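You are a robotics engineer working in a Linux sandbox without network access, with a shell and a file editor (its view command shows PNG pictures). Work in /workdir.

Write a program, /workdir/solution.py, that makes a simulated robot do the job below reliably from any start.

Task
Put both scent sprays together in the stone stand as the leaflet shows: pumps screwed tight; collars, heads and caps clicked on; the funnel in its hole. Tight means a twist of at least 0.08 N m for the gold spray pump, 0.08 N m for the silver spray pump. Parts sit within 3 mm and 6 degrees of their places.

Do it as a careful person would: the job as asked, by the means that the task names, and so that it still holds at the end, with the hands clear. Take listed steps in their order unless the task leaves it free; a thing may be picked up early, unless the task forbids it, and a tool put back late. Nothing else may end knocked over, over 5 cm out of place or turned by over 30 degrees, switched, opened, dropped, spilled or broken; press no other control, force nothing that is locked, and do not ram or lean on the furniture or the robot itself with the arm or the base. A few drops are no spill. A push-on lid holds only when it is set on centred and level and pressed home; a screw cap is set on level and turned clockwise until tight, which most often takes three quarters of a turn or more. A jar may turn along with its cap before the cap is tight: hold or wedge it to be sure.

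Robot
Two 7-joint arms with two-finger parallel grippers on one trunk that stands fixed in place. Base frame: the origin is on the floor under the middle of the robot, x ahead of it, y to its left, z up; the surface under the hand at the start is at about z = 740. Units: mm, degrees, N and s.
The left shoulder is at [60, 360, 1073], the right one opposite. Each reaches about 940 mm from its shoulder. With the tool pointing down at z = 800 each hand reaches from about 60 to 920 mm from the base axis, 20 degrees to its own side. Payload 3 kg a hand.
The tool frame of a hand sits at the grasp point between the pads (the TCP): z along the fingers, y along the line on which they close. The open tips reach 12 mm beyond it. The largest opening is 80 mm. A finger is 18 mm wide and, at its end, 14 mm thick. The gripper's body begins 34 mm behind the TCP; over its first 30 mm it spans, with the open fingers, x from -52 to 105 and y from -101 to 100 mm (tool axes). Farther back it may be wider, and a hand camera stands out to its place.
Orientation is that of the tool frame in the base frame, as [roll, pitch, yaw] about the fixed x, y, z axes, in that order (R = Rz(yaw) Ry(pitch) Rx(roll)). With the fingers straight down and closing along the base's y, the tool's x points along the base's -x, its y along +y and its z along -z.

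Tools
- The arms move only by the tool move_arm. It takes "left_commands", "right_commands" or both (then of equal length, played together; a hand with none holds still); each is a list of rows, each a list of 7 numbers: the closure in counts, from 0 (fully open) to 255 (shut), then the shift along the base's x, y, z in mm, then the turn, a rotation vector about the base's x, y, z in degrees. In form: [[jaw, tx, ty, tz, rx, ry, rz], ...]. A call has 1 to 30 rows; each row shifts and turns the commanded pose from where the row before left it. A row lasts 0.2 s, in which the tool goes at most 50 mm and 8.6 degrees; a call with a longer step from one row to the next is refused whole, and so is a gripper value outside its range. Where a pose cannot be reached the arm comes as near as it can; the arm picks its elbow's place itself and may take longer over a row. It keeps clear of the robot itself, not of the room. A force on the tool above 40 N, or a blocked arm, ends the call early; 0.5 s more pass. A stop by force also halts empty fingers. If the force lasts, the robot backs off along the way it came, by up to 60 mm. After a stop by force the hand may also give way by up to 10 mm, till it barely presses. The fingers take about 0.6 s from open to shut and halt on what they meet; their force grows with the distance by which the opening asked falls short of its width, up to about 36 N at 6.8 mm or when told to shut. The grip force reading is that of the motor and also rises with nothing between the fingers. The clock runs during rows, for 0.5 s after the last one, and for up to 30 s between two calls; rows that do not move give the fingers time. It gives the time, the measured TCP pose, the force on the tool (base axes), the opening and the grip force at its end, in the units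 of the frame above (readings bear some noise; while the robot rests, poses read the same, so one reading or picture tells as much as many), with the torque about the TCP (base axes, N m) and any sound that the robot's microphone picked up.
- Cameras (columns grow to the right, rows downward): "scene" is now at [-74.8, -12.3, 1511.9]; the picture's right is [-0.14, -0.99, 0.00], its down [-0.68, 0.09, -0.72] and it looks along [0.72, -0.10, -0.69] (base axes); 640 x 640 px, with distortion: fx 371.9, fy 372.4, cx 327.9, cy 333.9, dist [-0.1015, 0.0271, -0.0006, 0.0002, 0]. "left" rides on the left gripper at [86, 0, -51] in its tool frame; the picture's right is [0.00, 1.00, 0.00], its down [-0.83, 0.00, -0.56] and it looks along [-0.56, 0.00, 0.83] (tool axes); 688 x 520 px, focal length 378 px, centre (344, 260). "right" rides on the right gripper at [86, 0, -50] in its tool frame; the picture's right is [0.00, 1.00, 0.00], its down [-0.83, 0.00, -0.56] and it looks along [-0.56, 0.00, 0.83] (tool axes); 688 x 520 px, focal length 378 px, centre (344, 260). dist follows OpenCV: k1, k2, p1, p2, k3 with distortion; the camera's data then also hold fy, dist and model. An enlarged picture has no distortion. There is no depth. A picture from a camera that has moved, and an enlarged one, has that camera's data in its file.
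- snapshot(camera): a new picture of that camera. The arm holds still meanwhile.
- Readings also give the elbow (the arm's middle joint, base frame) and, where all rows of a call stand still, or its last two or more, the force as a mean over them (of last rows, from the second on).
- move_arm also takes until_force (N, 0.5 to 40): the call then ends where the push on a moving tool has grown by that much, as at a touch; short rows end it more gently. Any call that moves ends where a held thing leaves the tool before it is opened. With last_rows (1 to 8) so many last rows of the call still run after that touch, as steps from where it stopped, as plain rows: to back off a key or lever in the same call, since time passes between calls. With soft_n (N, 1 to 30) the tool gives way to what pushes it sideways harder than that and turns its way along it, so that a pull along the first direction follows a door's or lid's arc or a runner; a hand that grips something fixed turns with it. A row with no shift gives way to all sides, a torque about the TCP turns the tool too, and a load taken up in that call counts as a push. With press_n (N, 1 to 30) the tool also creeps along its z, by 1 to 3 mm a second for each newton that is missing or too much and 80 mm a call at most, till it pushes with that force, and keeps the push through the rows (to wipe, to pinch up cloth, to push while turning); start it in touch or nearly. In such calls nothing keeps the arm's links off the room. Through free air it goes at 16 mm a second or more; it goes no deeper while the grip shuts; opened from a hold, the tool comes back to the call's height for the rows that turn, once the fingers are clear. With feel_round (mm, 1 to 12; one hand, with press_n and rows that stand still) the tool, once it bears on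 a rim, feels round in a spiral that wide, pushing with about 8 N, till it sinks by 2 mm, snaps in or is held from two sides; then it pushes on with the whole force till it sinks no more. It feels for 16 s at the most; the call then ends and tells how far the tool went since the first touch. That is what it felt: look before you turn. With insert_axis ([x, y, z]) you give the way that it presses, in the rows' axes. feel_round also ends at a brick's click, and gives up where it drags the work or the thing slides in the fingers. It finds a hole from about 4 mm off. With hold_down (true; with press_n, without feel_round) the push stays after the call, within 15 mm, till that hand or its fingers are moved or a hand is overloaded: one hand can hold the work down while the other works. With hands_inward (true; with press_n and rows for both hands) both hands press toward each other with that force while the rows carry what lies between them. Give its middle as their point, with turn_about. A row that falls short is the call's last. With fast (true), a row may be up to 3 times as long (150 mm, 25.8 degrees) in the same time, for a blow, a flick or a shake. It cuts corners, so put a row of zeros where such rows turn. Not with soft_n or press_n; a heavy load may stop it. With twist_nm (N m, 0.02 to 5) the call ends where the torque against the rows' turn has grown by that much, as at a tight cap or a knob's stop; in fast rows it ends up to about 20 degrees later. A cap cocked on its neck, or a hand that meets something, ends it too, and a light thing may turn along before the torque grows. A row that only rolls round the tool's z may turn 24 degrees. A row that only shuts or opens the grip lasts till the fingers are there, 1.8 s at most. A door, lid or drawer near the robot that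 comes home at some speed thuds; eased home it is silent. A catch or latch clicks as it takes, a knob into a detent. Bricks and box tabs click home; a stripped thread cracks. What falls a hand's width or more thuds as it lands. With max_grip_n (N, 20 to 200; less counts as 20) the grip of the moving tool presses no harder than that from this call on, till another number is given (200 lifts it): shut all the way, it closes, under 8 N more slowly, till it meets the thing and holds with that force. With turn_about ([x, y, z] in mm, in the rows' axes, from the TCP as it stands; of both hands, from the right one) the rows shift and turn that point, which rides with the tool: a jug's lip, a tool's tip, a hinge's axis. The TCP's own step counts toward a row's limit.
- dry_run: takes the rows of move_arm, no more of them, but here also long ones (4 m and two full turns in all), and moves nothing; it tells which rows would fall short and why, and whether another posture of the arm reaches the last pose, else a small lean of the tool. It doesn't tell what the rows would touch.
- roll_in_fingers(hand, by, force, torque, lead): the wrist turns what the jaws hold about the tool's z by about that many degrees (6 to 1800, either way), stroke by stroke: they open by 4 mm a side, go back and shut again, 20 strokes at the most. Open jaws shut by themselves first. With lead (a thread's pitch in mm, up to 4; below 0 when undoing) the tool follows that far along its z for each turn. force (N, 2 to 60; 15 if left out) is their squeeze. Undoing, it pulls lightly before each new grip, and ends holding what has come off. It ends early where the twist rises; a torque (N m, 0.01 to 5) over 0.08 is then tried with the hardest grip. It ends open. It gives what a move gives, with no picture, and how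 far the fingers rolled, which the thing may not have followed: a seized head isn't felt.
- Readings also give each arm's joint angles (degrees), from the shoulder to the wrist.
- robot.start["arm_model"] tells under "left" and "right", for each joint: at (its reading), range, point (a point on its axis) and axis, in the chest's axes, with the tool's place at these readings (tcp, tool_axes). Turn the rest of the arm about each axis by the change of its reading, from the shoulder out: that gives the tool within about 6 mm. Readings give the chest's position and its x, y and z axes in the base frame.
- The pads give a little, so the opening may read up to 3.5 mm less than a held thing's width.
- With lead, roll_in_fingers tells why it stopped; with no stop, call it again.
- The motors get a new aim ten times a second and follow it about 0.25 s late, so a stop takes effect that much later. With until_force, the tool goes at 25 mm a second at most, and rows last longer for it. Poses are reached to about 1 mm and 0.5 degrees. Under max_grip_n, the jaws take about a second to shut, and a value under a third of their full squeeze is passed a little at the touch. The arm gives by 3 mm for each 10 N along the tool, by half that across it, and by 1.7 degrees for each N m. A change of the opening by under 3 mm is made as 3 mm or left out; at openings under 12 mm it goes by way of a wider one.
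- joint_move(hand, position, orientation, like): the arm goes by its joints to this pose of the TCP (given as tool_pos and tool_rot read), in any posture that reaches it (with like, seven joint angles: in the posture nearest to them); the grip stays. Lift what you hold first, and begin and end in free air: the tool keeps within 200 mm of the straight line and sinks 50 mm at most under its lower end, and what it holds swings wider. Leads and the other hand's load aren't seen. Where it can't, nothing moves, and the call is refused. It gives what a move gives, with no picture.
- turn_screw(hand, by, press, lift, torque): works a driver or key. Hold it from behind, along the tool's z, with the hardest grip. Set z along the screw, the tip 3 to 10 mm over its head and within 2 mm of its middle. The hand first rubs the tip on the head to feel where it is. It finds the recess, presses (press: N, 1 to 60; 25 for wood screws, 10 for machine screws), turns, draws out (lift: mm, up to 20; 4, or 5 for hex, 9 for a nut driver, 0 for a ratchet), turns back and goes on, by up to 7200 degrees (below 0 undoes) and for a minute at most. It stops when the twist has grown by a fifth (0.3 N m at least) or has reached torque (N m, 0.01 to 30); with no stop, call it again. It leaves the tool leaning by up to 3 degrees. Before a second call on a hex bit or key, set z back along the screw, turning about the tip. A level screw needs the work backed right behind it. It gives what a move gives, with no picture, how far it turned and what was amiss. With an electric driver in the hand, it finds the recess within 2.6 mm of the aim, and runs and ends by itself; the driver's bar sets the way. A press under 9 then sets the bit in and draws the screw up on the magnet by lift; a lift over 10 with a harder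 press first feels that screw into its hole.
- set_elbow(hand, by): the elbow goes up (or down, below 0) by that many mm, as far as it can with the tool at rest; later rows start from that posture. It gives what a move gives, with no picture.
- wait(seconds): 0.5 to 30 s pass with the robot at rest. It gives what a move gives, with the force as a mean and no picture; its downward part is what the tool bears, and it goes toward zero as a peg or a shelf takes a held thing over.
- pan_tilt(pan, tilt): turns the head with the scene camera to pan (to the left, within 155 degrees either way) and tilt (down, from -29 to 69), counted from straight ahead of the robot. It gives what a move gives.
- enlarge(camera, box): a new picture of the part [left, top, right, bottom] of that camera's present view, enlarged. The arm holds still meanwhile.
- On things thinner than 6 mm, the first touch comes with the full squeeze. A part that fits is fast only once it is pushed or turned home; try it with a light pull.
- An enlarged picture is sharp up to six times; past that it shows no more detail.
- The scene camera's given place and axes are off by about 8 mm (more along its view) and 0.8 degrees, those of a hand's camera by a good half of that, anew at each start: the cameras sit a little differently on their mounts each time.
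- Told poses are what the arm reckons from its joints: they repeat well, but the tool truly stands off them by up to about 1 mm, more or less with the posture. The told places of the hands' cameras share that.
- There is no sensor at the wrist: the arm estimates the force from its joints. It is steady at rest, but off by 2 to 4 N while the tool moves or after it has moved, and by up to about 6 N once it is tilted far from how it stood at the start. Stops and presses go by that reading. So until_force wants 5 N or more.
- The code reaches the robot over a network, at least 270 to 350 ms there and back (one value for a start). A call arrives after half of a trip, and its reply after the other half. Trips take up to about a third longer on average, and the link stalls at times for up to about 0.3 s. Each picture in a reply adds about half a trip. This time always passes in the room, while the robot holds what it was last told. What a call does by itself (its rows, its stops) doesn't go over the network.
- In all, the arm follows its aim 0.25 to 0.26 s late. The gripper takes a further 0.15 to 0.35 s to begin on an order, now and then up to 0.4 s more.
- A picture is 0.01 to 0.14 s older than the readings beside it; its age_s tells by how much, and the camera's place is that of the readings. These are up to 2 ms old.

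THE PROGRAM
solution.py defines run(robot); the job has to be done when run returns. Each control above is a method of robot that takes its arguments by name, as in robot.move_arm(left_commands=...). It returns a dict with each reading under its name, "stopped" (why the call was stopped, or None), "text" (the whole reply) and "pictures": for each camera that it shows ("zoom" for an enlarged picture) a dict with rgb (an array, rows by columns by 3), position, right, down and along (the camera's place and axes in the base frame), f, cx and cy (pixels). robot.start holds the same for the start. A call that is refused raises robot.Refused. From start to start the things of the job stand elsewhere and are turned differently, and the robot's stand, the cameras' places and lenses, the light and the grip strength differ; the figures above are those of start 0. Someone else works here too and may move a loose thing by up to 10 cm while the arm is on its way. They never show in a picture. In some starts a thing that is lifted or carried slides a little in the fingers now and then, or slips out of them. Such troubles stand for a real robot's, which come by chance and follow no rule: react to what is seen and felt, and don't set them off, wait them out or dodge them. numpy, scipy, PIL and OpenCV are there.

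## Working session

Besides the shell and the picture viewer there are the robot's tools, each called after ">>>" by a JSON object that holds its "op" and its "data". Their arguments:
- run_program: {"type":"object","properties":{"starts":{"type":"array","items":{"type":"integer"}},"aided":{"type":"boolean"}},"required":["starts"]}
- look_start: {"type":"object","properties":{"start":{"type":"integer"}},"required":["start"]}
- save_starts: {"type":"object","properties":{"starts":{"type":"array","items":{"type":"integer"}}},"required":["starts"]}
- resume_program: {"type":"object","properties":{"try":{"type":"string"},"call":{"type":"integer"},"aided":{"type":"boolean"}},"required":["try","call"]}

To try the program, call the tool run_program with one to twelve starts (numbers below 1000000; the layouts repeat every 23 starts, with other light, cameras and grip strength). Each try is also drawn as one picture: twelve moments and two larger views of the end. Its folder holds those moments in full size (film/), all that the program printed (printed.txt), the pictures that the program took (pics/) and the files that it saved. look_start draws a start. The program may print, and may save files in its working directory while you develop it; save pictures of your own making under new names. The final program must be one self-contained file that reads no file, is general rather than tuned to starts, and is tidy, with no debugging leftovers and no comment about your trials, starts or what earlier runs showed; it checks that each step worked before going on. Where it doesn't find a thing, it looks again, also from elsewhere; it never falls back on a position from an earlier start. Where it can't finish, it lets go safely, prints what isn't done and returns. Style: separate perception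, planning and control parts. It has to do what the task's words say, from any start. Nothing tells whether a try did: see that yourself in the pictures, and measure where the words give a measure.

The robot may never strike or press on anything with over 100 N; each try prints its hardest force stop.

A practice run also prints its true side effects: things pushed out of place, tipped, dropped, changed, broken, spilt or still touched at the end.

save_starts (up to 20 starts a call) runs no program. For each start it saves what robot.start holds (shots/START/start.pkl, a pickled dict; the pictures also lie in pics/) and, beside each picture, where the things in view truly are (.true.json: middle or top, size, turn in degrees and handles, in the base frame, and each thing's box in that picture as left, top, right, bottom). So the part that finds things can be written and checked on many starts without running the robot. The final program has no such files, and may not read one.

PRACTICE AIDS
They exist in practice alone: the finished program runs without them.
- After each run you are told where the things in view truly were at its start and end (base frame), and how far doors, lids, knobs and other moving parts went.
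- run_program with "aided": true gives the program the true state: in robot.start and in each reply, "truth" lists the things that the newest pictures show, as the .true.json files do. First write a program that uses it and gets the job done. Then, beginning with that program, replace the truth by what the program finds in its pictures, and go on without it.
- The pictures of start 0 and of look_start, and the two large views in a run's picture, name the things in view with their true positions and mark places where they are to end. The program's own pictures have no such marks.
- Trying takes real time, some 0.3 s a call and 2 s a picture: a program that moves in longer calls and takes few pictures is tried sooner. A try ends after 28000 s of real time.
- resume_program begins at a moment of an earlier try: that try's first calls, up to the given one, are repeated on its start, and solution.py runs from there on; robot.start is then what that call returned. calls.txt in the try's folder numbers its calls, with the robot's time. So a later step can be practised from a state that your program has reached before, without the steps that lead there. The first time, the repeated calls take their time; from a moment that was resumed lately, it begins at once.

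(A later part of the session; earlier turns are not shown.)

```bash
cd /workdir && cat src/40_arm.py src/27_camera.py
```

```text
# =============================================================================
# 4. Control
# =============================================================================

class Setback(Exception):
    """A step didn't go as planned; the job goes on from what is seen next."""


class Arm:
    """One arm with its gripper. Every move starts from the pose last read."""

    known, carrier = True, None

    def __init__(self, robot, side):
        self.robot, self.side, self.reach = robot, side, Reach(side)
        self.jaw, self.sounds = 0, []
        self.read(robot.start)

    def read(self, reply):
        axes = Rotation.from_euler("xyz", reply[self.side + "_tool_rot"], degrees=True).as_matrix()
        self.pose = pose(reply[self.side + "_tool_pos"], axes)
        self.opening, self.joints = reply[self.side + "_gripper_width"], reply[self.side + "_joint angles"]
        self.sounds.append(str(reply.get("heard", "")))
        return reply

    def rides_on(self, _):
        return False

    @property
    def spec(self):
        yaw = heading(self.pose[:3, 1]) - 90
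        tilt = math.degrees(math.atan2(-self.pose[2, 0], -self.pose[2, 2]))
        return self.reach.unwound([*self.pose[:3, 3], yaw, tilt])

    def hand(self):
        return [Thing(FINGER, self, place) for place in finger_poses(self.opening)] + [Thing(PALM, self, pose())]

    def rows(self, specs, step, turn_step=7.0):
        rows, here, start = [], self.pose, self.spec
        for goal in specs:
            count = math.ceil(max(math.dist(start[:3], goal[:3]) / step, math.dist(start[3:], goal[3:]) / turn_step, 1))
            for there in map(hand_pose, np.linspace(start, goal, count + 1)[1:]):
                rows.append([self.jaw, *(there - here)[:3, 3].tolist(), *turn_between(here, there).tolist()])
                here = there
            start = goal
        return rows

    def run(self, rows, **options):
        """Plays rows. Gives why they were stopped, or None."""
        for first in range(0, len(rows), 30):
            reply = self.read(self.robot.move_arm(**{self.side + "_commands": rows[first:first + 30]}, **options))
            if reply["stopped"]:
                if "left the tool" in reply["stopped"]:
                    raise Setback("it slipped out of the fingers")
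                return reply["stopped"]
        return None

    def can_follow(self, specs, other=None):
        """Whether the hand gets to these poses, once the other one has made way."""
        own, aside = self.rows(specs, 400, 40), other.rows([other.reach.rest], 600, 90) if other else []
        commands = {self.side + "_commands": [[self.jaw] + 6 * [0]] * len(aside) + own}
        if other:
            commands[other.side + "_commands"] = aside + [[other.jaw] + 6 * [0]] * len(own)
        return len(own + aside) <= 30 and "every row is in reach" in self.robot.dry_run(**commands)

    @property
    def twisted(self):
        """Whether the elbow has drifted far to one side, from where the shoulder can run into its stops."""
        return abs(self.joints[2]) > 40

    def untangle(self):
        """Rises and goes by the joints to the resting pose, with the elbow up."""
        if self.pose[2, 3] < REST[2] - 10:
            self.rise(REST[2] - self.pose[2, 3], 30)
        rest = self.reach.rest
        self.read(self.robot.joint_move(hand=self.side, position=rest[:3].tolist(),
                                        orientation=[180, 0, wrapped(180 + rest[3])], like=REST_JOINTS))

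    def move(self, *specs, step=40.0):
        """Moves through free air."""
        specs = [self.reach.unwound(spec) for spec in specs]
        stopped = self.run(self.rows(specs, step))
        if stopped or math.dist(self.pose[:3, 3], specs[-1][:3]) > 6:
            raise Setback(f"the {self.side} hand didn't get there ({stopped or 'out of reach'})")

    def feel_to(self, spec, step=4.0):
        """Moves slowly, as far as a touch. Tells whether there was one."""
        spec = self.reach.unwound(spec)
        if math.dist(spec[:3], self.spec[:3]) < 1.8:    # tiny moves come out about twice as long as asked
            spec[:3] = (spec[:3] + self.spec[:3]) / 2
        touched = self.run(self.rows([spec], step), until_force=7) is not None
        if not touched and math.dist(spec[:3], self.spec[:3]) > 6:
            raise Setback(f"the {self.side} hand doesn't reach that far")
        return touched

    def lower(self, by, step):
        """Goes straight down, as far as a touch. Tells whether there was one."""
        count = math.ceil(by / step)
        return self.run([[self.jaw, 0, 0, -by / count, 0, 0, 0]] * count, until_force=7) is not None

    def rise(self, by, step=12.0):
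        count = math.ceil(by / step)
        return self.run([[self.jaw, 0, 0, by / count, 0, 0, 0]] * count)

    def open_to(self, width):
        self.jaw = round(255 * min(max(1 - width / 80, 0), 1))
        self.run([[self.jaw, 0, 0, 0, 0, 0, 0]])

    def press(self, force, rows=8, **options):
        """Pushes straight down."""
        return self.run([[self.jaw, 0, 0, 0, 0, 0, 0]] * rows, press_n=force, insert_axis=[0, 0, -1], **options)

    def screw(self, angle, lead, torque):
        """Turns what the fingers hold, clockwise from above. Gives how far, and whether the torque stopped it."""
        reply = self.read(self.robot.roll_in_fingers(hand=self.side, by=angle, force=20, torque=torque, lead=lead))
        self.jaw = round(255 * (1 - self.opening / 80))
        return reply.get("fingers rolled", 0), "torque asked" in str(reply["stopped"])

    def heard(self, sound):
        return any(sound in entry for entry in self.sounds)


SURE = 0.36     # a fit with a score over this is believed


class Camera:
    """A hand's camera. What it finds goes into the world."""

    def __init__(self, arm, world):
        self.arm, self.world = arm, world
        self.lens = arm.robot.start["pictures"][arm.side]
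        axes = Rotation.from_matrix(np.column_stack([self.lens[key] for key in ("right", "down", "along")]))
        self.mount = inverse(arm.pose) @ pose(self.lens["position"], axes.as_matrix())
        self.table_tint = (0, 0)

    def picture(self, points=None):
        """The whole picture, or the part of it that shows these points, enlarged."""
        if points is None:
            return self.arm.robot.snapshot(camera=self.arm.side)["pictures"][self.arm.side]
        wide = View(self.lens, self.arm.pose @ self.mount)
        pixels = wide.project(points)
        size = wide.size * np.clip((np.ptp(pixels, axis=0) / wide.size).max(), 1 / 6, 0.9)
        corner = np.clip((pixels.min(axis=0) + pixels.max(axis=0) - size) / 2, 0, wide.size - size)
        box = [int(value) for value in (*corner, *(corner + size))]
        return self.arm.robot.enlarge(camera=self.arm.side, box=box)["pictures"]["zoom"]

    def view(self, points=None):
        covers = self.arm.hand() + self.world.known()
        return View(self.picture(points), self.arm.pose @ self.mount, covers, self.table_tint)

    def view_of(self, points, margin):
        corners = grid(*zip(np.min(points, axis=0) - margin, np.max(points, axis=0) + margin))
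        return self.view((corners + np.mean(corners, axis=0) * 0.2) / 1.2)

    def view_of_seat(self, part):
        """A close view of a part together with its seat and the top of what bears that."""
        around = ring(36, STAND_HEIGHT - part.seat[2]) if part.base is self.world.stand else ring(24, 45 - part.seat[2])
        return self.view_of(np.vstack([apply(part.pose, part.shape.corners), apply(part.goal, around)]), 6)

    def calibrate(self):
        """Learns from the open fingers where the camera truly sits. Tells whether that worked."""
        wide = View(self.picture(), self.mount)
        marks = finger_marks(self.arm.opening).points
        close_ups = [View(self.picture(apply(self.arm.pose, grid((-14, 14), (y - 14, y + 14), (-22, 14)))), self.mount)
                     for y in (marks[:, 1].min() + 17, marks[:, 1].max() - 17)]
        mount, score = camera_mount(wide, close_ups, self.arm.opening)
        if score > 0.55:
            self.mount = mount
        return score > 0.55

    def overview(self):
        """A look from high up, which also shows the table's colour and the leaflet."""
        view = self.view()
        if not self.world.leaflet.known:
            score, place = find_leaflet(view)
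            if score > 0.55:
                self.world.leaflet.put(place)
                view.covers[self.world.leaflet] = place
        view.table_tint = (0, 0)
        self.table_tint = view.table_tint = np.median(view.tint()[view.in_work_area() & view.uncovered()], axis=0)
        return view

    def scan(self, view):
        """Forgets the things that a wide view shows to be gone, and looks for all that are missing."""
        for item in self.world.known():
            if item.carrier is None and item.colour and self.is_gone(view, item):
                view = view.without(*self.world.with_riders(item))
                item.lose()
        for colour in ("red", "blue", "gold", "grey"):
            for spot in spots_in(self.world, view, colour)[:8]:
                items = [item for item in self.world.items
                         if item.colour == colour and item.offset is None and may_be(item, spot)]
                if items and self.identify(items, spot):
                    view.covers.update({item: item.pose for item in self.world.known()})

    def is_gone(self, view, item):
        view = view.without(*self.world.with_riders(item))
        points, _, _ = view.edges(item.shape, item.pose, 3)
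        in_sight = len(points) > 0.75 * len(item.shape.visible(apply(inverse(item.pose), view.eye)))
        if not in_sight or view.scale_at(item.hub) < 0.8:
            return False
        filled = colour_masks(view)[item.colour][view.silhouette(item.shape, item.pose)].mean()
        return filled < 0.08 or edge_score(view, item.shape, item.pose, 2.5) < 0.25

    def identify(self, items, spot):
        """Takes a close look at a spot and tells whether it is one of these things."""
        view = self.view_of([spot.point], 0.9 * max(item.shape.radius for item in items) + 28)
        spots = spots_in(self.world, view, items[0].colour)
        spots = [other for other in spots if math.dist(other.point, spot.point) < 25 and other.area > spot.area / 3]
        if not spots:
            return False
        score, item, place = recognise(self.world, view, items, spots[0])
        if score > SURE:
            item.put(place)
            if item.base and item.base.known and item.is_on_seat():
                item.put(place, item.base)
        return score > SURE

    def track(self, item, view=None):
        """Measures a resting thing anew. Gives how far it was off, or None if it isn't there."""
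        shape, step = self.world.whole(item), item.kind.step
        view = (view or self.view_of(apply(item.pose, shape.corners), 12)).without(*self.world.with_riders(item))
        offsets = spaced(4 * step, step / 2)
        starts = item.pose, best_shift(view, shape, item.pose, grid(offsets, offsets, [0]), step / 2)[1]
        score, place = best_of(view, shape, [settled(view, shape, start, step / 2) for start in starts])
        if score < SURE:
            return None
        before = item.hub
        item.put(place, item.carrier)
        return math.dist(before, item.hub)

    def track_seat(self, part, view):
        """Measures a part's seat anew, in a close view. Tells whether it is still there."""
        stand = self.world.stand
        group = [item for item in self.world.with_riders(stand) if item is not part]
        # A flacon has play in its pocket, and what sits on it shows more clearly than its glass.
        nearest = [stand] if part.base is stand else [item for item in group if item.carrier is part.base]
        found = False
        for shown, reach in ((group, 4), (nearest or [part.base], 1.2)):
            goal, offsets, clear = part.goal, spaced(reach, 0.4), view.without(*shown)
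            shape = joined([(item.shape, inverse(goal) @ item.pose) for item in shown])
            level = goal if found else pose((TABLE - stand.pose[2, 3]) * UP) @ goal
            spread = (1.5, 1.5, 0.6, 0.01, 0.01, 0.5 if stand in shown else 0.01)
            starts = level, best_shift(clear, shape, level, grid(offsets, offsets, [0]), 0.4)[1]
            score, place = best_of(clear, shape, [refined(clear, shape, start, spread, (0.8, 0.5, 0.3))
                                                  for start in starts])
            if score > SURE:
                stand.put(place @ inverse(goal) @ stand.pose)
                view, found = view.with_moved(*group), True
        return found

    def measure_held(self, part, view):
        """Measures how a part lies between the fingers, where it may have slid or turned."""
        view, axes, step = view.without(part), self.arm.pose[:3, :3], part.kind.step / 2
        offsets = spaced(10, step)
        shifts = grid(offsets, [0], offsets) @ axes.T
        turned = [self.arm.pose @ pose(rotation=turn([0, angle, 0])) @ part.offset
                  for angle in spaced(24, 100 * step / part.shape.radius)]
        rough = sorted((best_shift(view, part.shape, place, shifts, step) for place in turned), key=lambda r: -r[0])
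        score, place = best_of(view, part.shape, [
            refined(view, part.shape, start, (2, 0.2, 2, 0.3, 3, 0.3), (2 * step, step, step, 0.5, 0.3, 0.3), axes)
            for start in [part.pose] + [place for _, place in rough[:5]]])
        if score > SURE:
            part.put(place, self.arm)
        return score > SURE

    def measure_seated(self, part, view):
        """Measures a part that should be on its seat, or on the way down to it."""
        score, place = on_axis(view.without(part), part)
        if score > SURE:
            part.put(place, part.base)
        return score > SURE
```

```bash
cd /workdir && cat src/30_plan.py
```

```text
# =============================================================================
# 3. Planning
# =============================================================================
# The fingers always close along a level line, so five numbers give a hand's pose: x, y, z, yaw
# and tilt. At yaw 0 the camera is on the robot's side; a tilt over 0 lowers the camera.

DOWN = np.diag([-1.0, 1.0, -1.0])
YAWS = np.arange(0.0, 360.0, 15.0)
FINGER_SKIN, PALM_SKIN = skin(FINGER.pieces, 4.5), skin(HAND_BODY, 11)
BALL = 62 * np.vstack([ring(0.7, -0.7, 8), ring(0.97, -0.25, 12), -UP])
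EYE = np.array([86.0, 0.0, -51.0])
REST, REST_JOINTS = np.array([380.0, 520, 1050, 10, 0]), [-27, -33, 0, 154, 0, 59, -17]


def hand_axes(yaw, tilt):
    return Rotation.from_euler("yz", np.stack([-tilt, yaw], axis=-1), degrees=True).as_matrix() @ DOWN


def hand_pose(spec):
    return pose(spec[:3], hand_axes(spec[3], spec[4]))


def raised(spec, by):
    return spec + (0, 0, by, 0, 0)


def difference(specs, other):
    change = specs - other
    change[..., 3:] = wrapped(change[..., 3:])
    return change


class Reach:
    """What an arm can reach, roughly. Only a dry run tells for sure."""

    def __init__(self, side):
        self.sign = 1 if side == "left" else -1
        self.shoulder = np.array([60.0, 360.0 * self.sign, 1073.0])
        self.rest = self.on_side(REST)

    def on_side(self, spec):
        """A pose given for the left hand, mirrored for the right one."""
        return self.unwound(spec * (1, self.sign, 1, self.sign, 1))

    def twist(self, specs):
        """How far the last joint is from the middle of its range."""
        bearing = np.degrees(np.arctan2(specs[..., 1] - self.shoulder[1], specs[..., 0] - self.shoulder[0]))
        return wrapped(specs[..., 3] - bearing + 45 * self.sign), bearing - 45 * self.sign

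    def unwound(self, specs):
        """The same poses, with yaws between which the last joint can turn."""
        specs = np.array(specs, float)
        specs[..., 3] = sum(self.twist(specs))
        return specs

    def joints(self, specs):
        """The places of the hand's root and of the wrist."""
        along = hand_axes(specs[:, 3], specs[:, 4])[:, :, 2]
        root = specs[:, :3] - 207 * along
        inward = self.shoulder - root
        inward -= along * (inward * along).sum(axis=1, keepdims=True)
        return root, root + 88 * inward / np.linalg.norm(inward, axis=1, keepdims=True)

    def effort(self, specs):
        """A cost that grows as the arm nears the end of its reach, of a joint's range or a straight wrist."""
        span = self.joints(specs)[1] - self.shoulder
        stretch, twist = np.linalg.norm(span, axis=1), np.abs(self.twist(specs)[0])
        outward = span[:, :2] / np.linalg.norm(span[:, :2], axis=1, keepdims=True)
        along = hand_axes(specs[:, 3], specs[:, 4])[:, :, 2]
        forearm_dip = 12 + np.degrees(np.arccos(np.minimum((393 ** 2 + stretch ** 2 - 327 ** 2) / (786 * stretch), 1))
                                      - np.arcsin(span[:, 2] / stretch))
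        bend = np.degrees(np.arctan2(-along[:, 2], (along[:, :2] * outward).sum(axis=1))) - forearm_dip
        cost = twist / 300 + sum(np.maximum(excess, 0) ** 2
                                 for excess in ((stretch - 560) / 90, (twist - 90) / 45, (20 - bend) / 12))
        return np.where((stretch < 712) & (stretch > 300) & (twist < 152) & (bend > -15), cost, np.inf)

    def underside(self, specs):
        """Points on the underside of the wrist and the forearm."""
        root, wrist = self.joints(specs)
        centres = [(2 * root + specs[:, :3]) / 3 + (0, 0, 12), root, wrist]
        centres += [wrist + share * (self.shoulder - wrist) for share in (0.1, 0.2)]
        return np.concatenate([centre[:, None] + BALL for centre in centres], axis=1)


class Relief:
    """The height of the things over each point of the table, with margins of three widths round them."""

    CELL, ORIGIN, CELLS = 2.0, np.array([150.0, -800.0]), (520, 800)

    def __init__(self, things, exact=()):
        heights, exact_heights = self.heights(things), self.heights(exact)
        self.tight, self.safe, self.roomy = (
            np.maximum(cv2.dilate(heights, cv2.getStructuringElement(cv2.MORPH_ELLIPSE, (cells, cells))), exact_heights)
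            for cells in (3, 7, 17))

    def heights(self, things):
        heights = np.full(self.CELLS, TABLE, np.float32)
        for piece, place in [(piece, thing.pose) for thing in things for piece in thing.shape.pieces]:
            corners = self.cells(apply(place, piece.corners))
            cells = grid(*[np.arange(max(low - 1, 0), min(high + 2, count))
                           for low, high, count in zip(corners.min(axis=0), corners.max(axis=0), self.CELLS)])
            normals = piece.planes[:, :3] @ place[:3, :3].T
            outside = (self.ORIGIN + (cells + 0.5) * self.CELL - place[:2, 3]) @ normals[:, :2].T + piece.planes[:, 3]
            outside -= np.linalg.norm(normals[:, :2], axis=1)
            upward = normals[:, 2] > -1e-3
            limits = place[2, 3] - outside / np.where(upward, np.maximum(normals[:, 2], 1e-3), normals[:, 2])
            top, bottom = limits[:, upward].min(axis=1), limits[:, ~upward].max(axis=1)
            index = tuple(cells[top > bottom].astype(int).T)
            heights[index] = np.maximum(heights[index], np.minimum(top[top > bottom], apply(place, piece.corners)[:, 2].max()))
        return heights

    def cells(self, points):
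        return np.clip(((points[..., :2] - self.ORIGIN) / self.CELL).astype(int), 0, np.array(self.CELLS) - 1)

    def gap(self, points, heights):
        """How high the lowest of each set of points is over one of the three maps."""
        cells = self.cells(points)
        return (points[..., 2] - heights[cells[..., 0], cells[..., 1]]).min(axis=-1)

    def free_places(self, count):
        """Places on the table that are far from all things and lie between the arms."""
        room = self.CELL * cv2.distanceTransform((self.tight <= TABLE).astype(np.uint8), cv2.DIST_L2, 3)
        places = grid(np.arange(360, 740, 20), spaced(340, 20))
        rooms = room[tuple(self.cells(places).T)]
        merit = np.where(rooms > 60, np.minimum(rooms, 130) - np.linalg.norm(places - (500, 0), axis=1) / 5, -np.inf)
        chosen = []
        while len(chosen) < count and np.isfinite(merit.max()):
            chosen.append(places[merit.argmax()])
            merit[np.linalg.norm(places - chosen[-1], axis=1) < 90] = -np.inf
        return chosen


def in_room(specs, points):
    """Points of the tool frame, in the room, for each of several hand poses."""
    return points @ hand_axes(specs[:, 3], specs[:, 4]).swapaxes(1, 2) + specs[:, None, :3]


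def finger_skins(opening):
    return np.vstack([apply(place, FINGER_SKIN) for place in finger_poses(opening)])


@dataclass
class Grip:
    """How a part lies in the hand."""
    origin: np.ndarray  # the part's origin in the tool frame
    slant: float        # the hand's tilt when the part is upright
    width: float
    cost: float = 0.0
    spin: float = 0.0   # how far a square part is turned against the hand

    @classmethod
    def of_held(cls, part, width):
        axis, side = part.offset[:3, 2], part.offset[:3, 1]
        slant = math.degrees(math.atan2(-axis[0], -axis[2]))
        spin = heading(turn([0, -slant, 0]) @ DOWN @ side) if part.kind.period else 0
        return cls(part.offset[:3, 3], slant, width, spin=wrapped(spin, 90))

    def specs(self, facings):
        """The hand's poses that put the part as the facings say."""
        yaw, tilt = facings[:, 3] - self.spin, wrapped(self.slant - facings[:, 4])
        return np.column_stack([facings[:, :3] - hand_axes(yaw, tilt) @ self.origin, yaw, tilt])


def facings_of(kind, place, yaws=YAWS):
    """The ways for a hand to face a part, in rows of: its origin, the yaw, its lean that way, a cost."""
    axis = place[:3, 2]
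    if 20 < lean_of(place) < 160:
        yaws = heading(axis) + np.array([0.0, 180.0])
    elif kind.period:
        yaws = heading(place[:3, 0]) + np.arange(0.0, 360.0, kind.period)
    leans = np.degrees(np.arctan2(axis[0] * np.cos(np.radians(yaws)) + axis[1] * np.sin(np.radians(yaws)), axis[2]))
    return np.column_stack([np.tile(place[:3, 3], (len(yaws), 1)), yaws, leans, np.zeros(len(yaws))])


def facing_near(kind, place, yaw):
    facings = facings_of(kind, place, np.array([yaw]))
    return facings[[np.abs(wrapped(facings[:, 3] - yaw)).argmin()]]


@functools.cache
def grips_of(kind):
    """All grips in which the pads bear well on a part and nothing else of the hand touches it."""
    grips, surface = [], skin(kind.shape.pieces, 3.5)
    for (low, high, width), slant in itertools.product(kind.zones, spaced(172.5, 7.5)):
        axes = turn([0, -slant, 0]) @ DOWN
        pads = grid((0, 3, -3, 5.5, -5.5), [0], np.arange(low - 4.25, high + 8, max(1.5, (high - low) / 8)))
        origins = PAD_MIDDLE * UP - pads @ axes
        line = (np.linspace(low, high, 40)[:, None] * UP) @ axes + origins[:, None] - PAD_MIDDLE * UP
        borne = (np.abs(line).max(axis=2) < PAD_HALF - 0.7).mean(axis=1) * (high - low)
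        best = min(high - low, 2 * PAD_HALF - 1.4)
        for pad, origin, length in zip(pads, origins, borne):
            points = surface @ axes + origin
            at_finger = np.column_stack([points[:, 0], np.abs(points[:, 1]) - width / 2 - 1.2, points[:, 2]])
            if (length > 0.5 * best and all(piece.distance(at_finger).min() > 0.6 for piece in FINGER.pieces)
                    and all(piece.distance(points).min() > 4 for piece in HAND_BODY)):
                cost = 3 * max(1 - length / best, 0) + abs(pad[0]) / 4 + abs(pad[2] - high + PAD_HALF) / 40
                grips.append(Grip(origin, slant, width, cost + 3 * (high - low < 6)))
    return grips


def pinches_of(part):
    """Rough grips round a part's hub and the facings for them, for where no proper grip has room."""
    width = 1.4 * part.kind.zones[0][2]
    grips = [Grip(PAD_MIDDLE * UP - lift * UP @ hand_axes(0, tilt), tilt, width, lift / 3)
             for tilt in spaced(45, 15) for lift in (0, 2.5, 5)]
    surface = apply(part.pose, skin(part.shape.pieces, 2)) - part.hub
    facings = []
    for yaw in YAWS:
        points = surface @ turn([0, 0, yaw])
        across = 2 * np.abs(points[np.abs(points[:, 0]) < PAD_HALF + 1, 1]).max()
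        facings += [[*part.hub, yaw, 0, 8 * across / width - 5]] * int(across < width)
    return grips, np.reshape(facings, (-1, 6))


@dataclass
class Move:
    """One way to take a part somewhere. 'start' is None if it is held already, 'end' if it stays."""
    arm: object
    grip: Grip
    start: np.ndarray
    end: np.ndarray
    aim: str    # "seat", "stopover", or "away" in a rough grip

    def grip_pose(self, part):
        """The hand's pose for this grip, with the part where it was last seen."""
        if self.aim == "away":
            return self.grip.specs(np.array([[*part.hub, self.start[3], 0, 0]]))[0]
        return self.grip.specs(facing_near(part.kind, part.pose, self.start[3]))[0]


class Planner:
    SPREAD, LET_GO, CLEARANCE = 15.0, 9.0, 16.0

    def __init__(self, world, arms):
        self.world, self.arms = world, arms
        self.shunned = {arm: [] for arm in arms}    # poses from which a step has failed

    def relief(self, part=None):
        """The things in the way of a hand that works on a part. Its own flacon needs no margin."""
        others = [item for item in self.world.known() if item is not part]
        own = self.world.with_riders(part.base) if part and part.base.base else []
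        return Relief([item for item in others if item not in own], [item for item in others if item in own])

    def crowding(self, relief, specs, opening, target, spare):
        """The cost of hand poses that are near to things, or from which a target can't be seen."""
        cost = np.full(len(specs), np.inf)
        fingers = in_room(specs, finger_skins(opening + 2 * spare))
        free = np.flatnonzero(relief.gap(fingers, relief.tight) > 1.2 + spare)
        palm = in_room(specs[free], PALM_SKIN)
        near = np.minimum(relief.gap(fingers[free], relief.roomy), relief.gap(palm, relief.roomy) - 8) < 0
        eyes = in_room(raised(specs[free], 12), EYE[None])
        sight = eyes + np.linspace(0, 0.7, 16)[:, None] * (target[free, None] - eyes)
        cost[free] = near + 3 * (relief.gap(sight, relief.tight) < 0)
        cost[free[relief.gap(palm, relief.safe) < 2 + spare]] = np.inf
        return cost

    def cheapest_pose(self, relief, grip, facings, opening, focus, barred, spare=0.0):
        """For each arm, the cost of its best pose with this grip, and that pose."""
        specs = grip.specs(facings)
        usable = np.abs(specs[:, 4]) < 63
        specs, facings = specs[usable], facings[usable]
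        best = {arm: (np.inf, None) for arm in barred}
        if not len(specs):
            return best
        costs = facings[:, 5] + (specs[:, 4] / 30) ** 2
        costs += self.crowding(relief, specs, opening, facings[:, :3] + focus * UP, spare)
        for arm in barred:
            total = costs + arm.reach.effort(specs) + np.linalg.norm(arm.reach.unwound(specs) - arm.spec, axis=1) / 1500
            total[relief.gap(arm.reach.underside(specs), relief.roomy) < 0] = np.inf
            for spec, cost in [(spec, np.inf) for spec in barred[arm]] + [(spec, 2) for spec in self.shunned[arm]]:
                total[(np.abs(difference(specs, spec)) < (30, 30, 30, 20, 10)).all(axis=1)] += cost
            best[arm] = total.min(), arm.reach.unwound(specs[total.argmin()])
        return best

    def cheapest_move(self, part, aim, grips, starts, ends, barred):
        """The best of these grips, from one of the first facings to one of the second.

        'barred' holds the arms to choose from, each with the poses that it is known not to reach.
        """
        kind, relief = part.kind, self.relief(part)
        sides = [facings for facings in (starts, ends) if facings is not None]

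        def bound(grip):
            return grip.cost + sum((f[:, 5] + (wrapped(grip.slant - f[:, 4]) / 30) ** 2).min() for f in sides)

        best_cost, best = 30.0, None
        for grip in sorted(grips, key=bound):
            if bound(grip) + 0.5 > best_cost:
                break
            picks = places = {arm: (0.0, None) for arm in barred}
            if starts is not None:
                picks = self.cheapest_pose(relief, grip, starts, grip.width + self.SPREAD, kind.hub, barred)
            if ends is not None and min(cost for cost, _ in picks.values()) < np.inf:
                places = self.cheapest_pose(relief, grip, ends, grip.width + self.LET_GO, kind.entry, barred,
                                            spare=-1.0 if starts is None else 1.0)
            for arm in barred:
                cost = grip.cost + picks[arm][0] + places[arm][0]
                if cost < best_cost:
                    best_cost, best = cost, Move(arm, grip, picks[arm][1], places[arm][1], aim)
        return best

    def stopovers(self, part):
        """Facings for a part at free places, from which it gets to its seat more easily."""
        kind, rows = part.kind, []
        seat_arms = [arm for arm in self.arms if math.dist(arm.reach.shoulder[:2], part.goal[:2, 3]) < 790] or self.arms
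        leans = {lean: lean / 30 for lean in kind.leans if lean != 180}
        leans.update({105: 5.0, 20: 2.0} if 0 in leans else {105: 5.0})
        for place, (lean, cost) in itertools.product(self.relief(part).free_places(4), leans.items()):
            if lean < max(lean_of(part.pose), min(leans)) + 20:
                for yaw in YAWS:
                    next_grip = np.array([[*place, TABLE + 20, yaw, -min(lean, 45)]])
                    onward = min(arm.reach.effort(next_grip if lean > 20 else next_grip * (1, 1, 1, 0, 0))[0]
                                 for arm in seat_arms)
                    origin = resting(kind, place, TABLE, yaw, lean)[:3, 3]
                    rows += [[*origin, yaw, lean, cost + onward], [*origin, yaw + 180, -lean, cost + onward]]
        rows = np.array(rows).reshape(-1, 6)
        return rows[np.isfinite(rows[:, 5])]

    def options(self, part):
        """What may be done with a part, best first: the aim, the grips, and the facings to start and end with."""
        kind, held = part.kind, part.carrier in self.arms
        grips = [Grip.of_held(part, part.carrier.opening + 1)] if held else grips_of(kind)
        starts = None if held else facings_of(kind, part.pose)
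        if part.carrier is part.base and kind.fastening == "screw":
            # The hand turns about the part's axis, and its tips stay clear of the flacon all the way down.
            grips = [grip for grip in grips if grip.slant == 0 and abs(grip.origin[0]) < 0.1]
            starts = facings_of(kind, part.goal @ pose(-3 * UP))
        if part.carrier is part.base:
            yield "seat", grips, starts, None
            return
        yield "seat", grips, starts, facings_of(kind, part.goal @ pose(kind.landing * UP))
        yield "stopover", grips, starts, self.stopovers(part)
        if not held:
            height = part.hub[2] - part.bottom + TABLE
            ends = [[*place, height, yaw, 0, 0] for place in self.relief(part).free_places(4) for yaw in YAWS]
            yield "away", *pinches_of(part), np.array(ends)

    def plan(self, part, aims=("seat", "stopover", "away")):
        """The next move for a part, or None."""
        barred = {arm: [] for arm in ([part.carrier] if part.carrier in self.arms else self.arms)}
        for aim, grips, starts, ends in self.options(part):
            possible = aim in aims and all(facings is None or len(facings) for facings in (starts, ends))
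            for _ in range(25 * possible):
                move = self.cheapest_move(part, aim, grips, starts, ends, barred)
                if move is None:
                    break
                out_of_reach = self.first_out_of_reach(part, move)
                if out_of_reach is None:
                    return move
                barred[move.arm].append(out_of_reach)
        return None

    def first_out_of_reach(self, part, move):
        """Tries a move in a dry run. Gives its start or its end, if the arm wouldn't get there."""
        arm, way = move.arm, [move.arm.spec]
        other = next(one for one in self.arms if one is not arm)
        load = apply(part.offset, part.shape.corners) if part.carrier is arm else None
        for spec, hover in ((move.start, 55), (move.end, part.kind.free + 14)):
            if spec is not None:
                leeway = (0, 0, 0, 0, math.copysign(3, spec[4]))
                way += [*self.route(arm, way[-1], raised(spec, hover), part, load), spec + leeway, spec]
                if not arm.can_follow(way[1:], other):
                    return spec
                load = apply(inverse(hand_pose(spec)) @ part.pose, part.shape.corners) if spec is move.start else None
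        return None

    def route(self, arm, start, goal, part=None, load=None):
        """A way through free air for a hand that may carry a part (as points in the tool frame): up and across."""
        relief = Relief([item for item in self.world.known() if load is None or item is not part])
        goal = arm.reach.unwound(goal)
        specs = np.linspace(start, goal, 2 + int(np.linalg.norm((goal - start) * (1, 1, 0, 2, 2)) / 10))
        specs[:, 2] = TABLE
        points = np.vstack([finger_skins(arm.opening), finger_skins(45), PALM_SKIN,
                            finger_skins(80) if load is None else load])
        level = TABLE + self.CLEARANCE - min(relief.gap(in_room(specs, points), relief.roomy).min(),
                                             relief.gap(arm.reach.underside(specs), relief.roomy).min())
        return [raised(spec, max(level - spec[2], 0)) for spec in (start, goal)]
```

```bash
cd /workdir && cat src/20_fit.py src/25_find.py
```

```text
# =============================================================================
# 2. Perception
# =============================================================================

# Brightness and two colour differences; colour tells an outline from a shadow.
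CHANNELS = np.array([[0.25, 0.35, 0.25], [1.2, -1.2, 0.0], [0.8, 0.8, -1.6]], np.float32)


class View:
    """A pinhole picture. 'covers' maps things that hide what is behind them to their poses."""

    def __init__(self, picture, camera, covers=(), table_tint=(0, 0)):
        self.rgb = picture["rgb"]
        self.table_tint = table_tint
        self.focal = picture["f"]
        self.centre = np.array([picture["cx"], picture["cy"]]) - 0.5
        self.size = np.array(self.rgb.shape[1::-1])
        self.camera = camera
        self.eye = camera[:3, 3]
        self.covers = {thing: thing.pose for thing in covers}
        self._slopes = {}

    def without(self, *things):
        """The same picture, for a look at these things."""
        other = copy.copy(self)
        other.covers = {thing: place for thing, place in self.covers.items() if thing not in things}
        return other

    def with_moved(self, *things):
        """The same picture, now that more is known of where these things are."""
        other = copy.copy(self)
        other.covers = {**self.covers, **{thing: thing.pose for thing in things}}
        return other

    def project(self, points):
        seen = apply(inverse(self.camera), points)
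        return self.centre + self.focal * seen[..., :2] / np.maximum(seen[..., 2:], 1)

    def on_level(self, pixels, z):
        """The points at height z that show at these pixels."""
        flat = (np.asarray(pixels, float) - self.centre) / self.focal
        rays = np.concatenate([flat, np.ones_like(flat[..., :1])], axis=-1) @ self.camera[:3, :3].T
        return self.eye + rays * (z - self.eye[2]) / np.minimum(rays[..., 2:], -1e-3)

    def scale_at(self, point):
        """Pixels to the mm at a point."""
        return self.focal / max((point - self.eye) @ self.camera[:3, 2], 1)

    def contains(self, pixels, border=3):
        return ((pixels > border) & (pixels < self.size - 1 - border)).all(axis=-1)

    def slopes(self, blur):
        """The picture's contrast across x and across y, channel by channel."""
        blur = 2 ** (round(2 * math.log2(max(blur, 1.0))) / 2)
        if blur not in self._slopes:
            level = np.log(cv2.GaussianBlur(self.rgb.astype(np.float32), (0, 0), blur) + 25) @ CHANNELS.T
            self._slopes[blur] = [cv2.Sobel(level, cv2.CV_32F, dx, 1 - dx) * (blur * 0.31) for dx in (1, 0)]
        return self._slopes[blur]

    def contrast(self, pixels, normals, blur):
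        """The contrast across and along lines that pass these pixels (rows by columns by 2)."""
        maps = pixels.astype(np.float32)
        gx, gy = (cv2.remap(slope, maps, None, cv2.INTER_LINEAR) for slope in self.slopes(blur))
        nx, ny = normals[..., :1].astype(np.float32), normals[..., 1:].astype(np.float32)
        return np.linalg.norm(gx * nx + gy * ny, axis=-1), np.linalg.norm(gy * nx - gx * ny, axis=-1)

    def covered(self, points, margin=0.0):
        hidden = np.zeros(len(points), bool)
        for thing, place in self.covers.items():
            back = inverse(place)
            hidden |= thing.shape.hides(apply(back, points), apply(back, self.eye), margin)
        return hidden

    def edges(self, shape, place, margin=0.5):
        """A shape's visible edge points (own frame), their pixels and their normals in the picture."""
        index = shape.visible(apply(inverse(place), self.eye))
        points = apply(place, shape.points[index])
        pixels = self.project(points)
        ways = self.project(points + shape.tangents[index] @ place[:3, :3].T) - pixels
        lengths = np.linalg.norm(ways, axis=1)
        keep = self.contains(pixels) & (lengths > 0.25 * self.scale_at(apply(place, shape.middle)))
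        keep[keep] = ~self.covered(points[keep], margin)
        normals = ways[keep, ::-1] * [1, -1] / lengths[keep, None]
        return shape.points[index[keep]], pixels[keep], normals

    def tint(self):
        """Each pixel's redness and yellowness beyond the table's. Shadows don't show in it."""
        level = np.log(cv2.GaussianBlur(self.rgb.astype(np.float32), (0, 0), 0.8 + self.focal / 1200) + 5)
        return level[..., :2] - level[..., 1:] - np.float32(self.table_tint)

    def in_work_area(self):
        """The mask of the pixels that show the table's work area, or things on it."""
        pixels = grid(*map(np.arange, self.size)).reshape(*self.size, 2).swapaxes(0, 1)
        points = self.on_level(pixels, TABLE)[..., :2]
        return ((points > WORK_AREA[0]) & (points < WORK_AREA[1])).all(axis=-1)

    def uncovered(self, grow=0.0):
        """The mask of the pixels that show none of the covers, each grown by some mm."""
        mask = np.ones(self.rgb.shape[:2], bool)
        for thing, place in self.covers.items():
            scale = self.scale_at(apply(place, thing.shape.middle))
            mask &= ~self.silhouette(thing.shape, place, min(grow * scale + 2, 20))
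        return mask

    def silhouette(self, shape, place, grow=0):
        """The mask of the pixels that a shape covers, grown by some pixels."""
        mask = np.zeros(self.rgb.shape[:2], np.uint8)
        for piece in shape.pieces:
            corners = apply(place, piece.corners)
            if ((corners - self.eye) @ self.camera[:3, 2]).min() > 1:
                outline = cv2.convexHull(np.clip(self.project(corners), -9000, 9000).round().astype(np.int32))
                cv2.fillConvexPoly(mask, outline, 1)
                cv2.polylines(mask, [outline], True, 1, 1 + 2 * round(grow))
        return mask > 0


def edge_quality(across, along):
    """Near 1 for a clear edge that runs the expected way, near 0 for none."""
    return np.maximum(across - along, 0) / (across + 0.05)


def edge_score(view, shape, place, tolerance=0.3):
    """The share of a shape's edges that the picture shows, from 0 to 1."""
    _, pixels, normals = view.edges(shape, place)
    if len(pixels) < 10:
        return 0.0
    span = max(tolerance * view.scale_at(apply(place, shape.middle)), 0.8)
    probes = pixels[:, None] + np.linspace(-span, span, 5)[:, None] * normals[:, None]
    quality = edge_quality(*view.contrast(probes, normals[:, None], span / 1.5)).max(axis=1)
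    return float(quality.sum() / (len(quality) + 4))


def best_shift(view, shape, place, shifts, step):
    """Tries shifts of a pose that lie about a step apart. Gives the best score and its pose."""
    points, _, normals = view.edges(shape, place)
    if len(points) < 10:
        return 0.0, place
    some = np.linspace(0, len(points) - 1, min(len(points), 70)).astype(int)
    pixels = view.project(apply(place, points[some]) + shifts[:, None])
    blur = 0.5 * step * view.scale_at(apply(place, shape.middle))
    scores = edge_quality(*view.contrast(pixels, normals[some], blur)).sum(axis=1) / (len(some) + 4)
    return float(scores.max()), pose(shifts[scores.argmax()]) @ place


def match_edges(view, shape, place, reach):
    """Looks across each edge of a shape for the picture's edge, up to 'reach' mm away."""
    points, pixels, normals = view.edges(shape, place, margin=min(reach, 1.5) + 0.2)
    if not len(points):
        return points, pixels, normals, np.zeros(0)
    span = max(reach * view.scale_at(apply(place, shape.middle)), 2.0)
    steps = np.linspace(-span, span, 25)
    across, along = view.contrast(pixels[:, None] + steps[:, None] * normals[:, None], normals[:, None], span / 6)
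    peaks = (across[:, 1:-1] >= across[:, :-2]) & (across[:, 1:-1] > across[:, 2:])
    quality = edge_quality(across, along)[:, 1:-1] * peaks
    best = (quality * across[:, 1:-1] ** 0.3 * np.exp(-0.8 * (steps[1:-1] / span) ** 2)).argmax(axis=1)
    rows = np.arange(len(points))
    before, at, after = (across[rows, best + k] for k in range(3))
    shift = np.clip(0.5 * (before - after) / np.minimum(before - 2 * at + after, -1e-9), -0.5, 0.5)
    offsets = steps[best + 1] + shift * (steps[1] - steps[0])
    return points, pixels + offsets[:, None] * normals, normals, quality[rows, best]


def fit(sightings, spread, reaches, start=None):
    """Finds the unknowns with which shapes fall on the pictures' edges.

    A sighting is (view, shape, place), where place(unknowns) is the shape's pose.
    'spread' tells how far from zero each unknown is expected.
    """
    spread = np.asarray(spread, float)
    unknowns = np.zeros(len(spread)) if start is None else np.array(start, float)
    for reach in reaches:
        matches = [match_edges(view, shape, place(unknowns), reach) for view, shape, place in sightings]
        weights = np.concatenate([match[3] for match in matches])
        slacks = [max(reach * view.scale_at(apply(place(unknowns), shape.middle)) / 4, 0.5)
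                  for view, shape, place in sightings]

        def misses(values):
            return np.concatenate([
                ((view.project(apply(place(values), points)) - found) * normals).sum(axis=1) / slack
                for (view, _, place), (points, found, normals, _), slack in zip(sightings, matches, slacks)])

        slopes = np.column_stack([misses(unknowns + step) for step in 0.01 * np.eye(len(spread))])
        miss = misses(unknowns)
        slopes = (slopes - miss[:, None]) / 0.01
        change = np.zeros(len(spread))
        for softness in (4, 2, 1, 1, 1):
            trust = 0.3 * weights / (1 + ((miss + slopes @ change) / softness) ** 2)
            normal = slopes.T @ (trust[:, None] * slopes) + np.diag(spread ** -2)
            change = -np.linalg.solve(normal, slopes.T @ (trust * miss) + unknowns / spread ** 2)
        unknowns = unknowns + change
    return unknowns


def refined(view, shape, place, spread, reaches, axes=np.eye(3)):
    """Fits one pose, shifted along and turned about these axes through the shape's middle.

    Blur makes a thing look a little larger or smaller, so its size is an unknown, too.
    """
    middle = pose(apply(place, shape.middle), axes)
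    rest = inverse(middle) @ place

    def moved(change):
        return middle @ pose(change[:3], turn(change[3:6]) * (1 + change[6] / 100)) @ rest

    change = fit([(view, shape, moved)], (*spread, 0.5 if shape.radius < 60 else 0.1), reaches)
    return moved([*change[:6], 0])


def best_of(view, shape, places):
    """The score and the pose that fit best. The first one, which is what was expected, wins a near tie."""
    scores = [edge_score(view, shape, place) for place in places]
    best = int(np.argmax(scores)) if max(scores) > scores[0] + 0.025 else 0
    return scores[best], places[best]


def camera_mount(wide, close_ups, opening):
    """Where a camera truly sits in the tool frame, from pictures of the fingers taken in that frame."""
    marks = finger_marks(opening)
    shifts = grid(spaced(12, 1.2), spaced(12, 1.2), spaced(24, 2)) @ wide.camera[:3, :3].T
    _, start = best_shift(wide, marks, pose(), shifts, 1.2)

    def moved(change):
        return nudged(start, change)

    change = fit([(view, marks, moved) for view in close_ups], [4, 4, 4, 0.6, 0.6, 0.6], [1.2, 1, 0.6, 0.4, 0.25, 0.25])
    score = min(edge_score(view, marks, moved(change), 0.15) for view in close_ups)
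    return inverse(moved(change)) @ wide.camera, score


def colour_masks(view):
    """For each colour of the job's things, where it shows."""
    redness, yellowness = np.moveaxis(view.tint(), -1, 0)
    masks = {"gold": (yellowness > 0.22) & (redness < 0.45),
             "red": (redness > 0.25) & (yellowness < 0),
             "blue": (yellowness < -0.26) & (redness < 0.1)}
    fringe = cv2.dilate((masks["red"] | masks["blue"]).astype(np.uint8), np.ones((7, 7))) > 0
    masks["grey"] = (yellowness < -0.05) & (np.abs(redness + 0.03) < 0.1) & ~fringe
    return masks


@dataclass
class Spot:
    """A patch of one colour that no known thing explains."""
    mask: np.ndarray
    pixel: np.ndarray   # the middle of its bulk
    point: np.ndarray   # about where that is in the room
    area: float         # in square mm


def spots_in(world, view, colour):
    """The patches of a colour that lie wholly in a picture, largest first."""
    bearers = [item for item in (world.stand, world.rack) if item.colour != colour]
    mask = colour_masks(view)[colour] & view.in_work_area() & view.without(*bearers).uncovered(3)
    _, labels, stats, centres = cv2.connectedComponentsWithStats(mask.astype(np.uint8))
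    spots = []
    for label in 1 + np.argsort(-stats[1:, cv2.CC_STAT_AREA])[:20]:
        scale = view.scale_at(view.on_level(centres[label], TABLE + 10))
        area = stats[label, cv2.CC_STAT_AREA] / scale ** 2
        if area > 35 and view.contains(np.cumsum(stats[label, :4].reshape(2, 2), axis=0), 0).all():
            patch = labels == label
            width = round(scale * max(2 * math.sqrt(area), 18)) | 1
            bulk = cv2.blur(patch.astype(np.float32), (width, width), borderType=cv2.BORDER_CONSTANT)
            pixel = np.argwhere(bulk > 0.97 * bulk.max()).mean(axis=0)[::-1]
            spots.append(Spot(patch, pixel, view.on_level(pixel, TABLE + 10), area))
    return spots


def may_be(item, spot):
    """Whether a spot is of a size that this thing can show."""
    return 0.1 < spot.area / item.shape.radius ** 2 < 4.5 or item.kind is KINDS["pump"] and 80 < spot.area < 900


def stances(world, view, item, spot):
    """The ways in which a thing may rest where a spot shows, each as a list of poses."""
    kind = item.kind
    supports = [(None, TABLE, lean) for lean in kind.leans]
    for support, top in ((world.stand, TABLE + STAND_HEIGHT), (world.rack, TABLE + RACK_HEIGHT)):
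        if item.base and support.known:
            supports += [(support, top, lean) for lean in kind.leans]
            supports += [(support, top - SPOUT, 0)] * (kind is KINDS["funnel"])
    for support, level, lean in supports:
        height = apply(resting(kind, (0, 0), level, 0, lean), (0, 0, kind.hub))[2]
        x, y, _ = view.on_level(spot.pixel, height)
        if support and support.shape.pieces[0].distance(apply(inverse(support.pose), (x, y, TABLE + 10))) > 6:
            continue
        period = kind.period if lean % 180 == 0 else 360
        lever = np.linalg.norm(kind.shape.corners - (0, 0, kind.hub), axis=1).max()
        count = max(1, math.ceil(math.radians(period) * lever / (2.2 * kind.step)))
        yield [resting(kind, (x, y), level, period * k / count, lean) for k in range(count)]


def settled(view, shape, place, step):
    """Fits the pose of a thing that rests on something."""
    lying = 20 < lean_of(place) < 160
    axes = turn([0, 0, heading(place[:3, 2])]) if lying else np.eye(3)
    place = refined(view, shape, place, (3, 3, 0.1, 0.01, 0.01, 5), (1.6 * step, step), axes)
    return refined(view, shape, place, (2, 2, 0.3, 0.01, 1.0 if lying else 0.01, 3), (0.6 * step, 0.5, 0.35), axes)


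def on_axis(view, part):
    """Fits a part over its seat. One picture tells its height only if it is taken to be on the seat's axis."""
    step, axes = part.kind.step / 2, turn([0, 0, heading(view.eye - part.goal[:3, 3])])
    shifts = (grid([0], spaced(2, step), spaced(part.kind.entry, step)) + part.kind.entry / 2 * UP) @ axes.T
    places = [refined(view, part.shape, start, (0.001, 1, 3, 2, 0.05, 1), (3 * step, step, 0.5, 0.3, 0.3), axes)
              for start in (part.goal, best_shift(view, part.shape, part.goal, shifts, step)[1])]
    return best_of(view, part.shape, places)


def likeness(view, shape, place, spot):
    """How well a pose explains both the edges and a patch of colour, from 0 to 1, and how many edges it has."""
    explained = (view.silhouette(shape, place, 2) & spot.mask).sum() / spot.mask.sum()
    shown = len(view.edges(shape, place)[0])
    shown_share = shown / len(shape.visible(apply(inverse(place), view.eye)))
    return edge_score(view, shape, place) * explained * math.sqrt(min(shown_share / 0.7, 1)), shown


def recognise(world, view, items, spot):
    """Which of these things a spot shows and how it lies: (likeness, thing, pose)."""
    found, sight = [(0.0, None, None)], spot.point - view.eye
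    for item in items:
        step, shape, results = item.kind.step, world.whole(item), []
        options = list(stances(world, view, item, spot))
        if item.last_pose is not None and (view.silhouette(shape, item.last_pose) & spot.mask).any():
            options.append([item.last_pose])
        # The spot may be the thing's top alone, which shows farther off than the thing is.
        reach, nearer = 4 + 0.25 * item.shape.radius, 5 * min(math.hypot(*sight[:2]) / -sight[2], 2)
        wide = grid(spaced(reach + nearer, step) - nearer, spaced(reach, step), [0]) @ turn([0, 0, -heading(sight)])
        for poses, shifts in itertools.product(options, (step * grid((-1, 0, 1), (-1, 0, 1), [0]), wide)):
            rough = sorted((best_shift(view, shape, place, shifts, step) for place in poses), key=lambda r: -r[0])
            places = [settled(view, shape, place, step) for _, place in rough[:2]]
            results += [(*likeness(view, shape, place, spot), place) for place in places]
        if item.base and item.base.known and spot.mask[view.silhouette(shape, item.goal)].sum() > spot.mask.sum() / 2:
            place = on_axis(view, item)[1]
            score, shown = likeness(view, shape, place, spot)
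            results.append((1.15 * score, 2 * shown, place))
        score, _, place = max(results, key=lambda r: (r[0] - 0.2) * r[1] ** 0.3)
        found.append((score, item, place))
    return max(found, key=lambda r: r[0])


def find_leaflet(view):
    """The leaflet stands at the back of the table and faces the robot: (score, pose)."""
    shifts = grid(spaced(160, 8), spaced(280, 8), [0])
    rough = [best_shift(view, LEAFLET, pose((930, y, TABLE), turn([0, 0, yaw])), shifts, 8)
             for y in (-100, 100) for yaw in spaced(24, 3)]
    places = [refined(view, LEAFLET, place, (10, 10, 0.5, 0.05, 0.05, 3), (12, 8, 5, 3))
              for _, place in sorted(rough, key=lambda r: -r[0])[:4]]
    return max(((edge_score(view, LEAFLET, place, 1.5), place) for place in places), key=lambda r: r[0])
```

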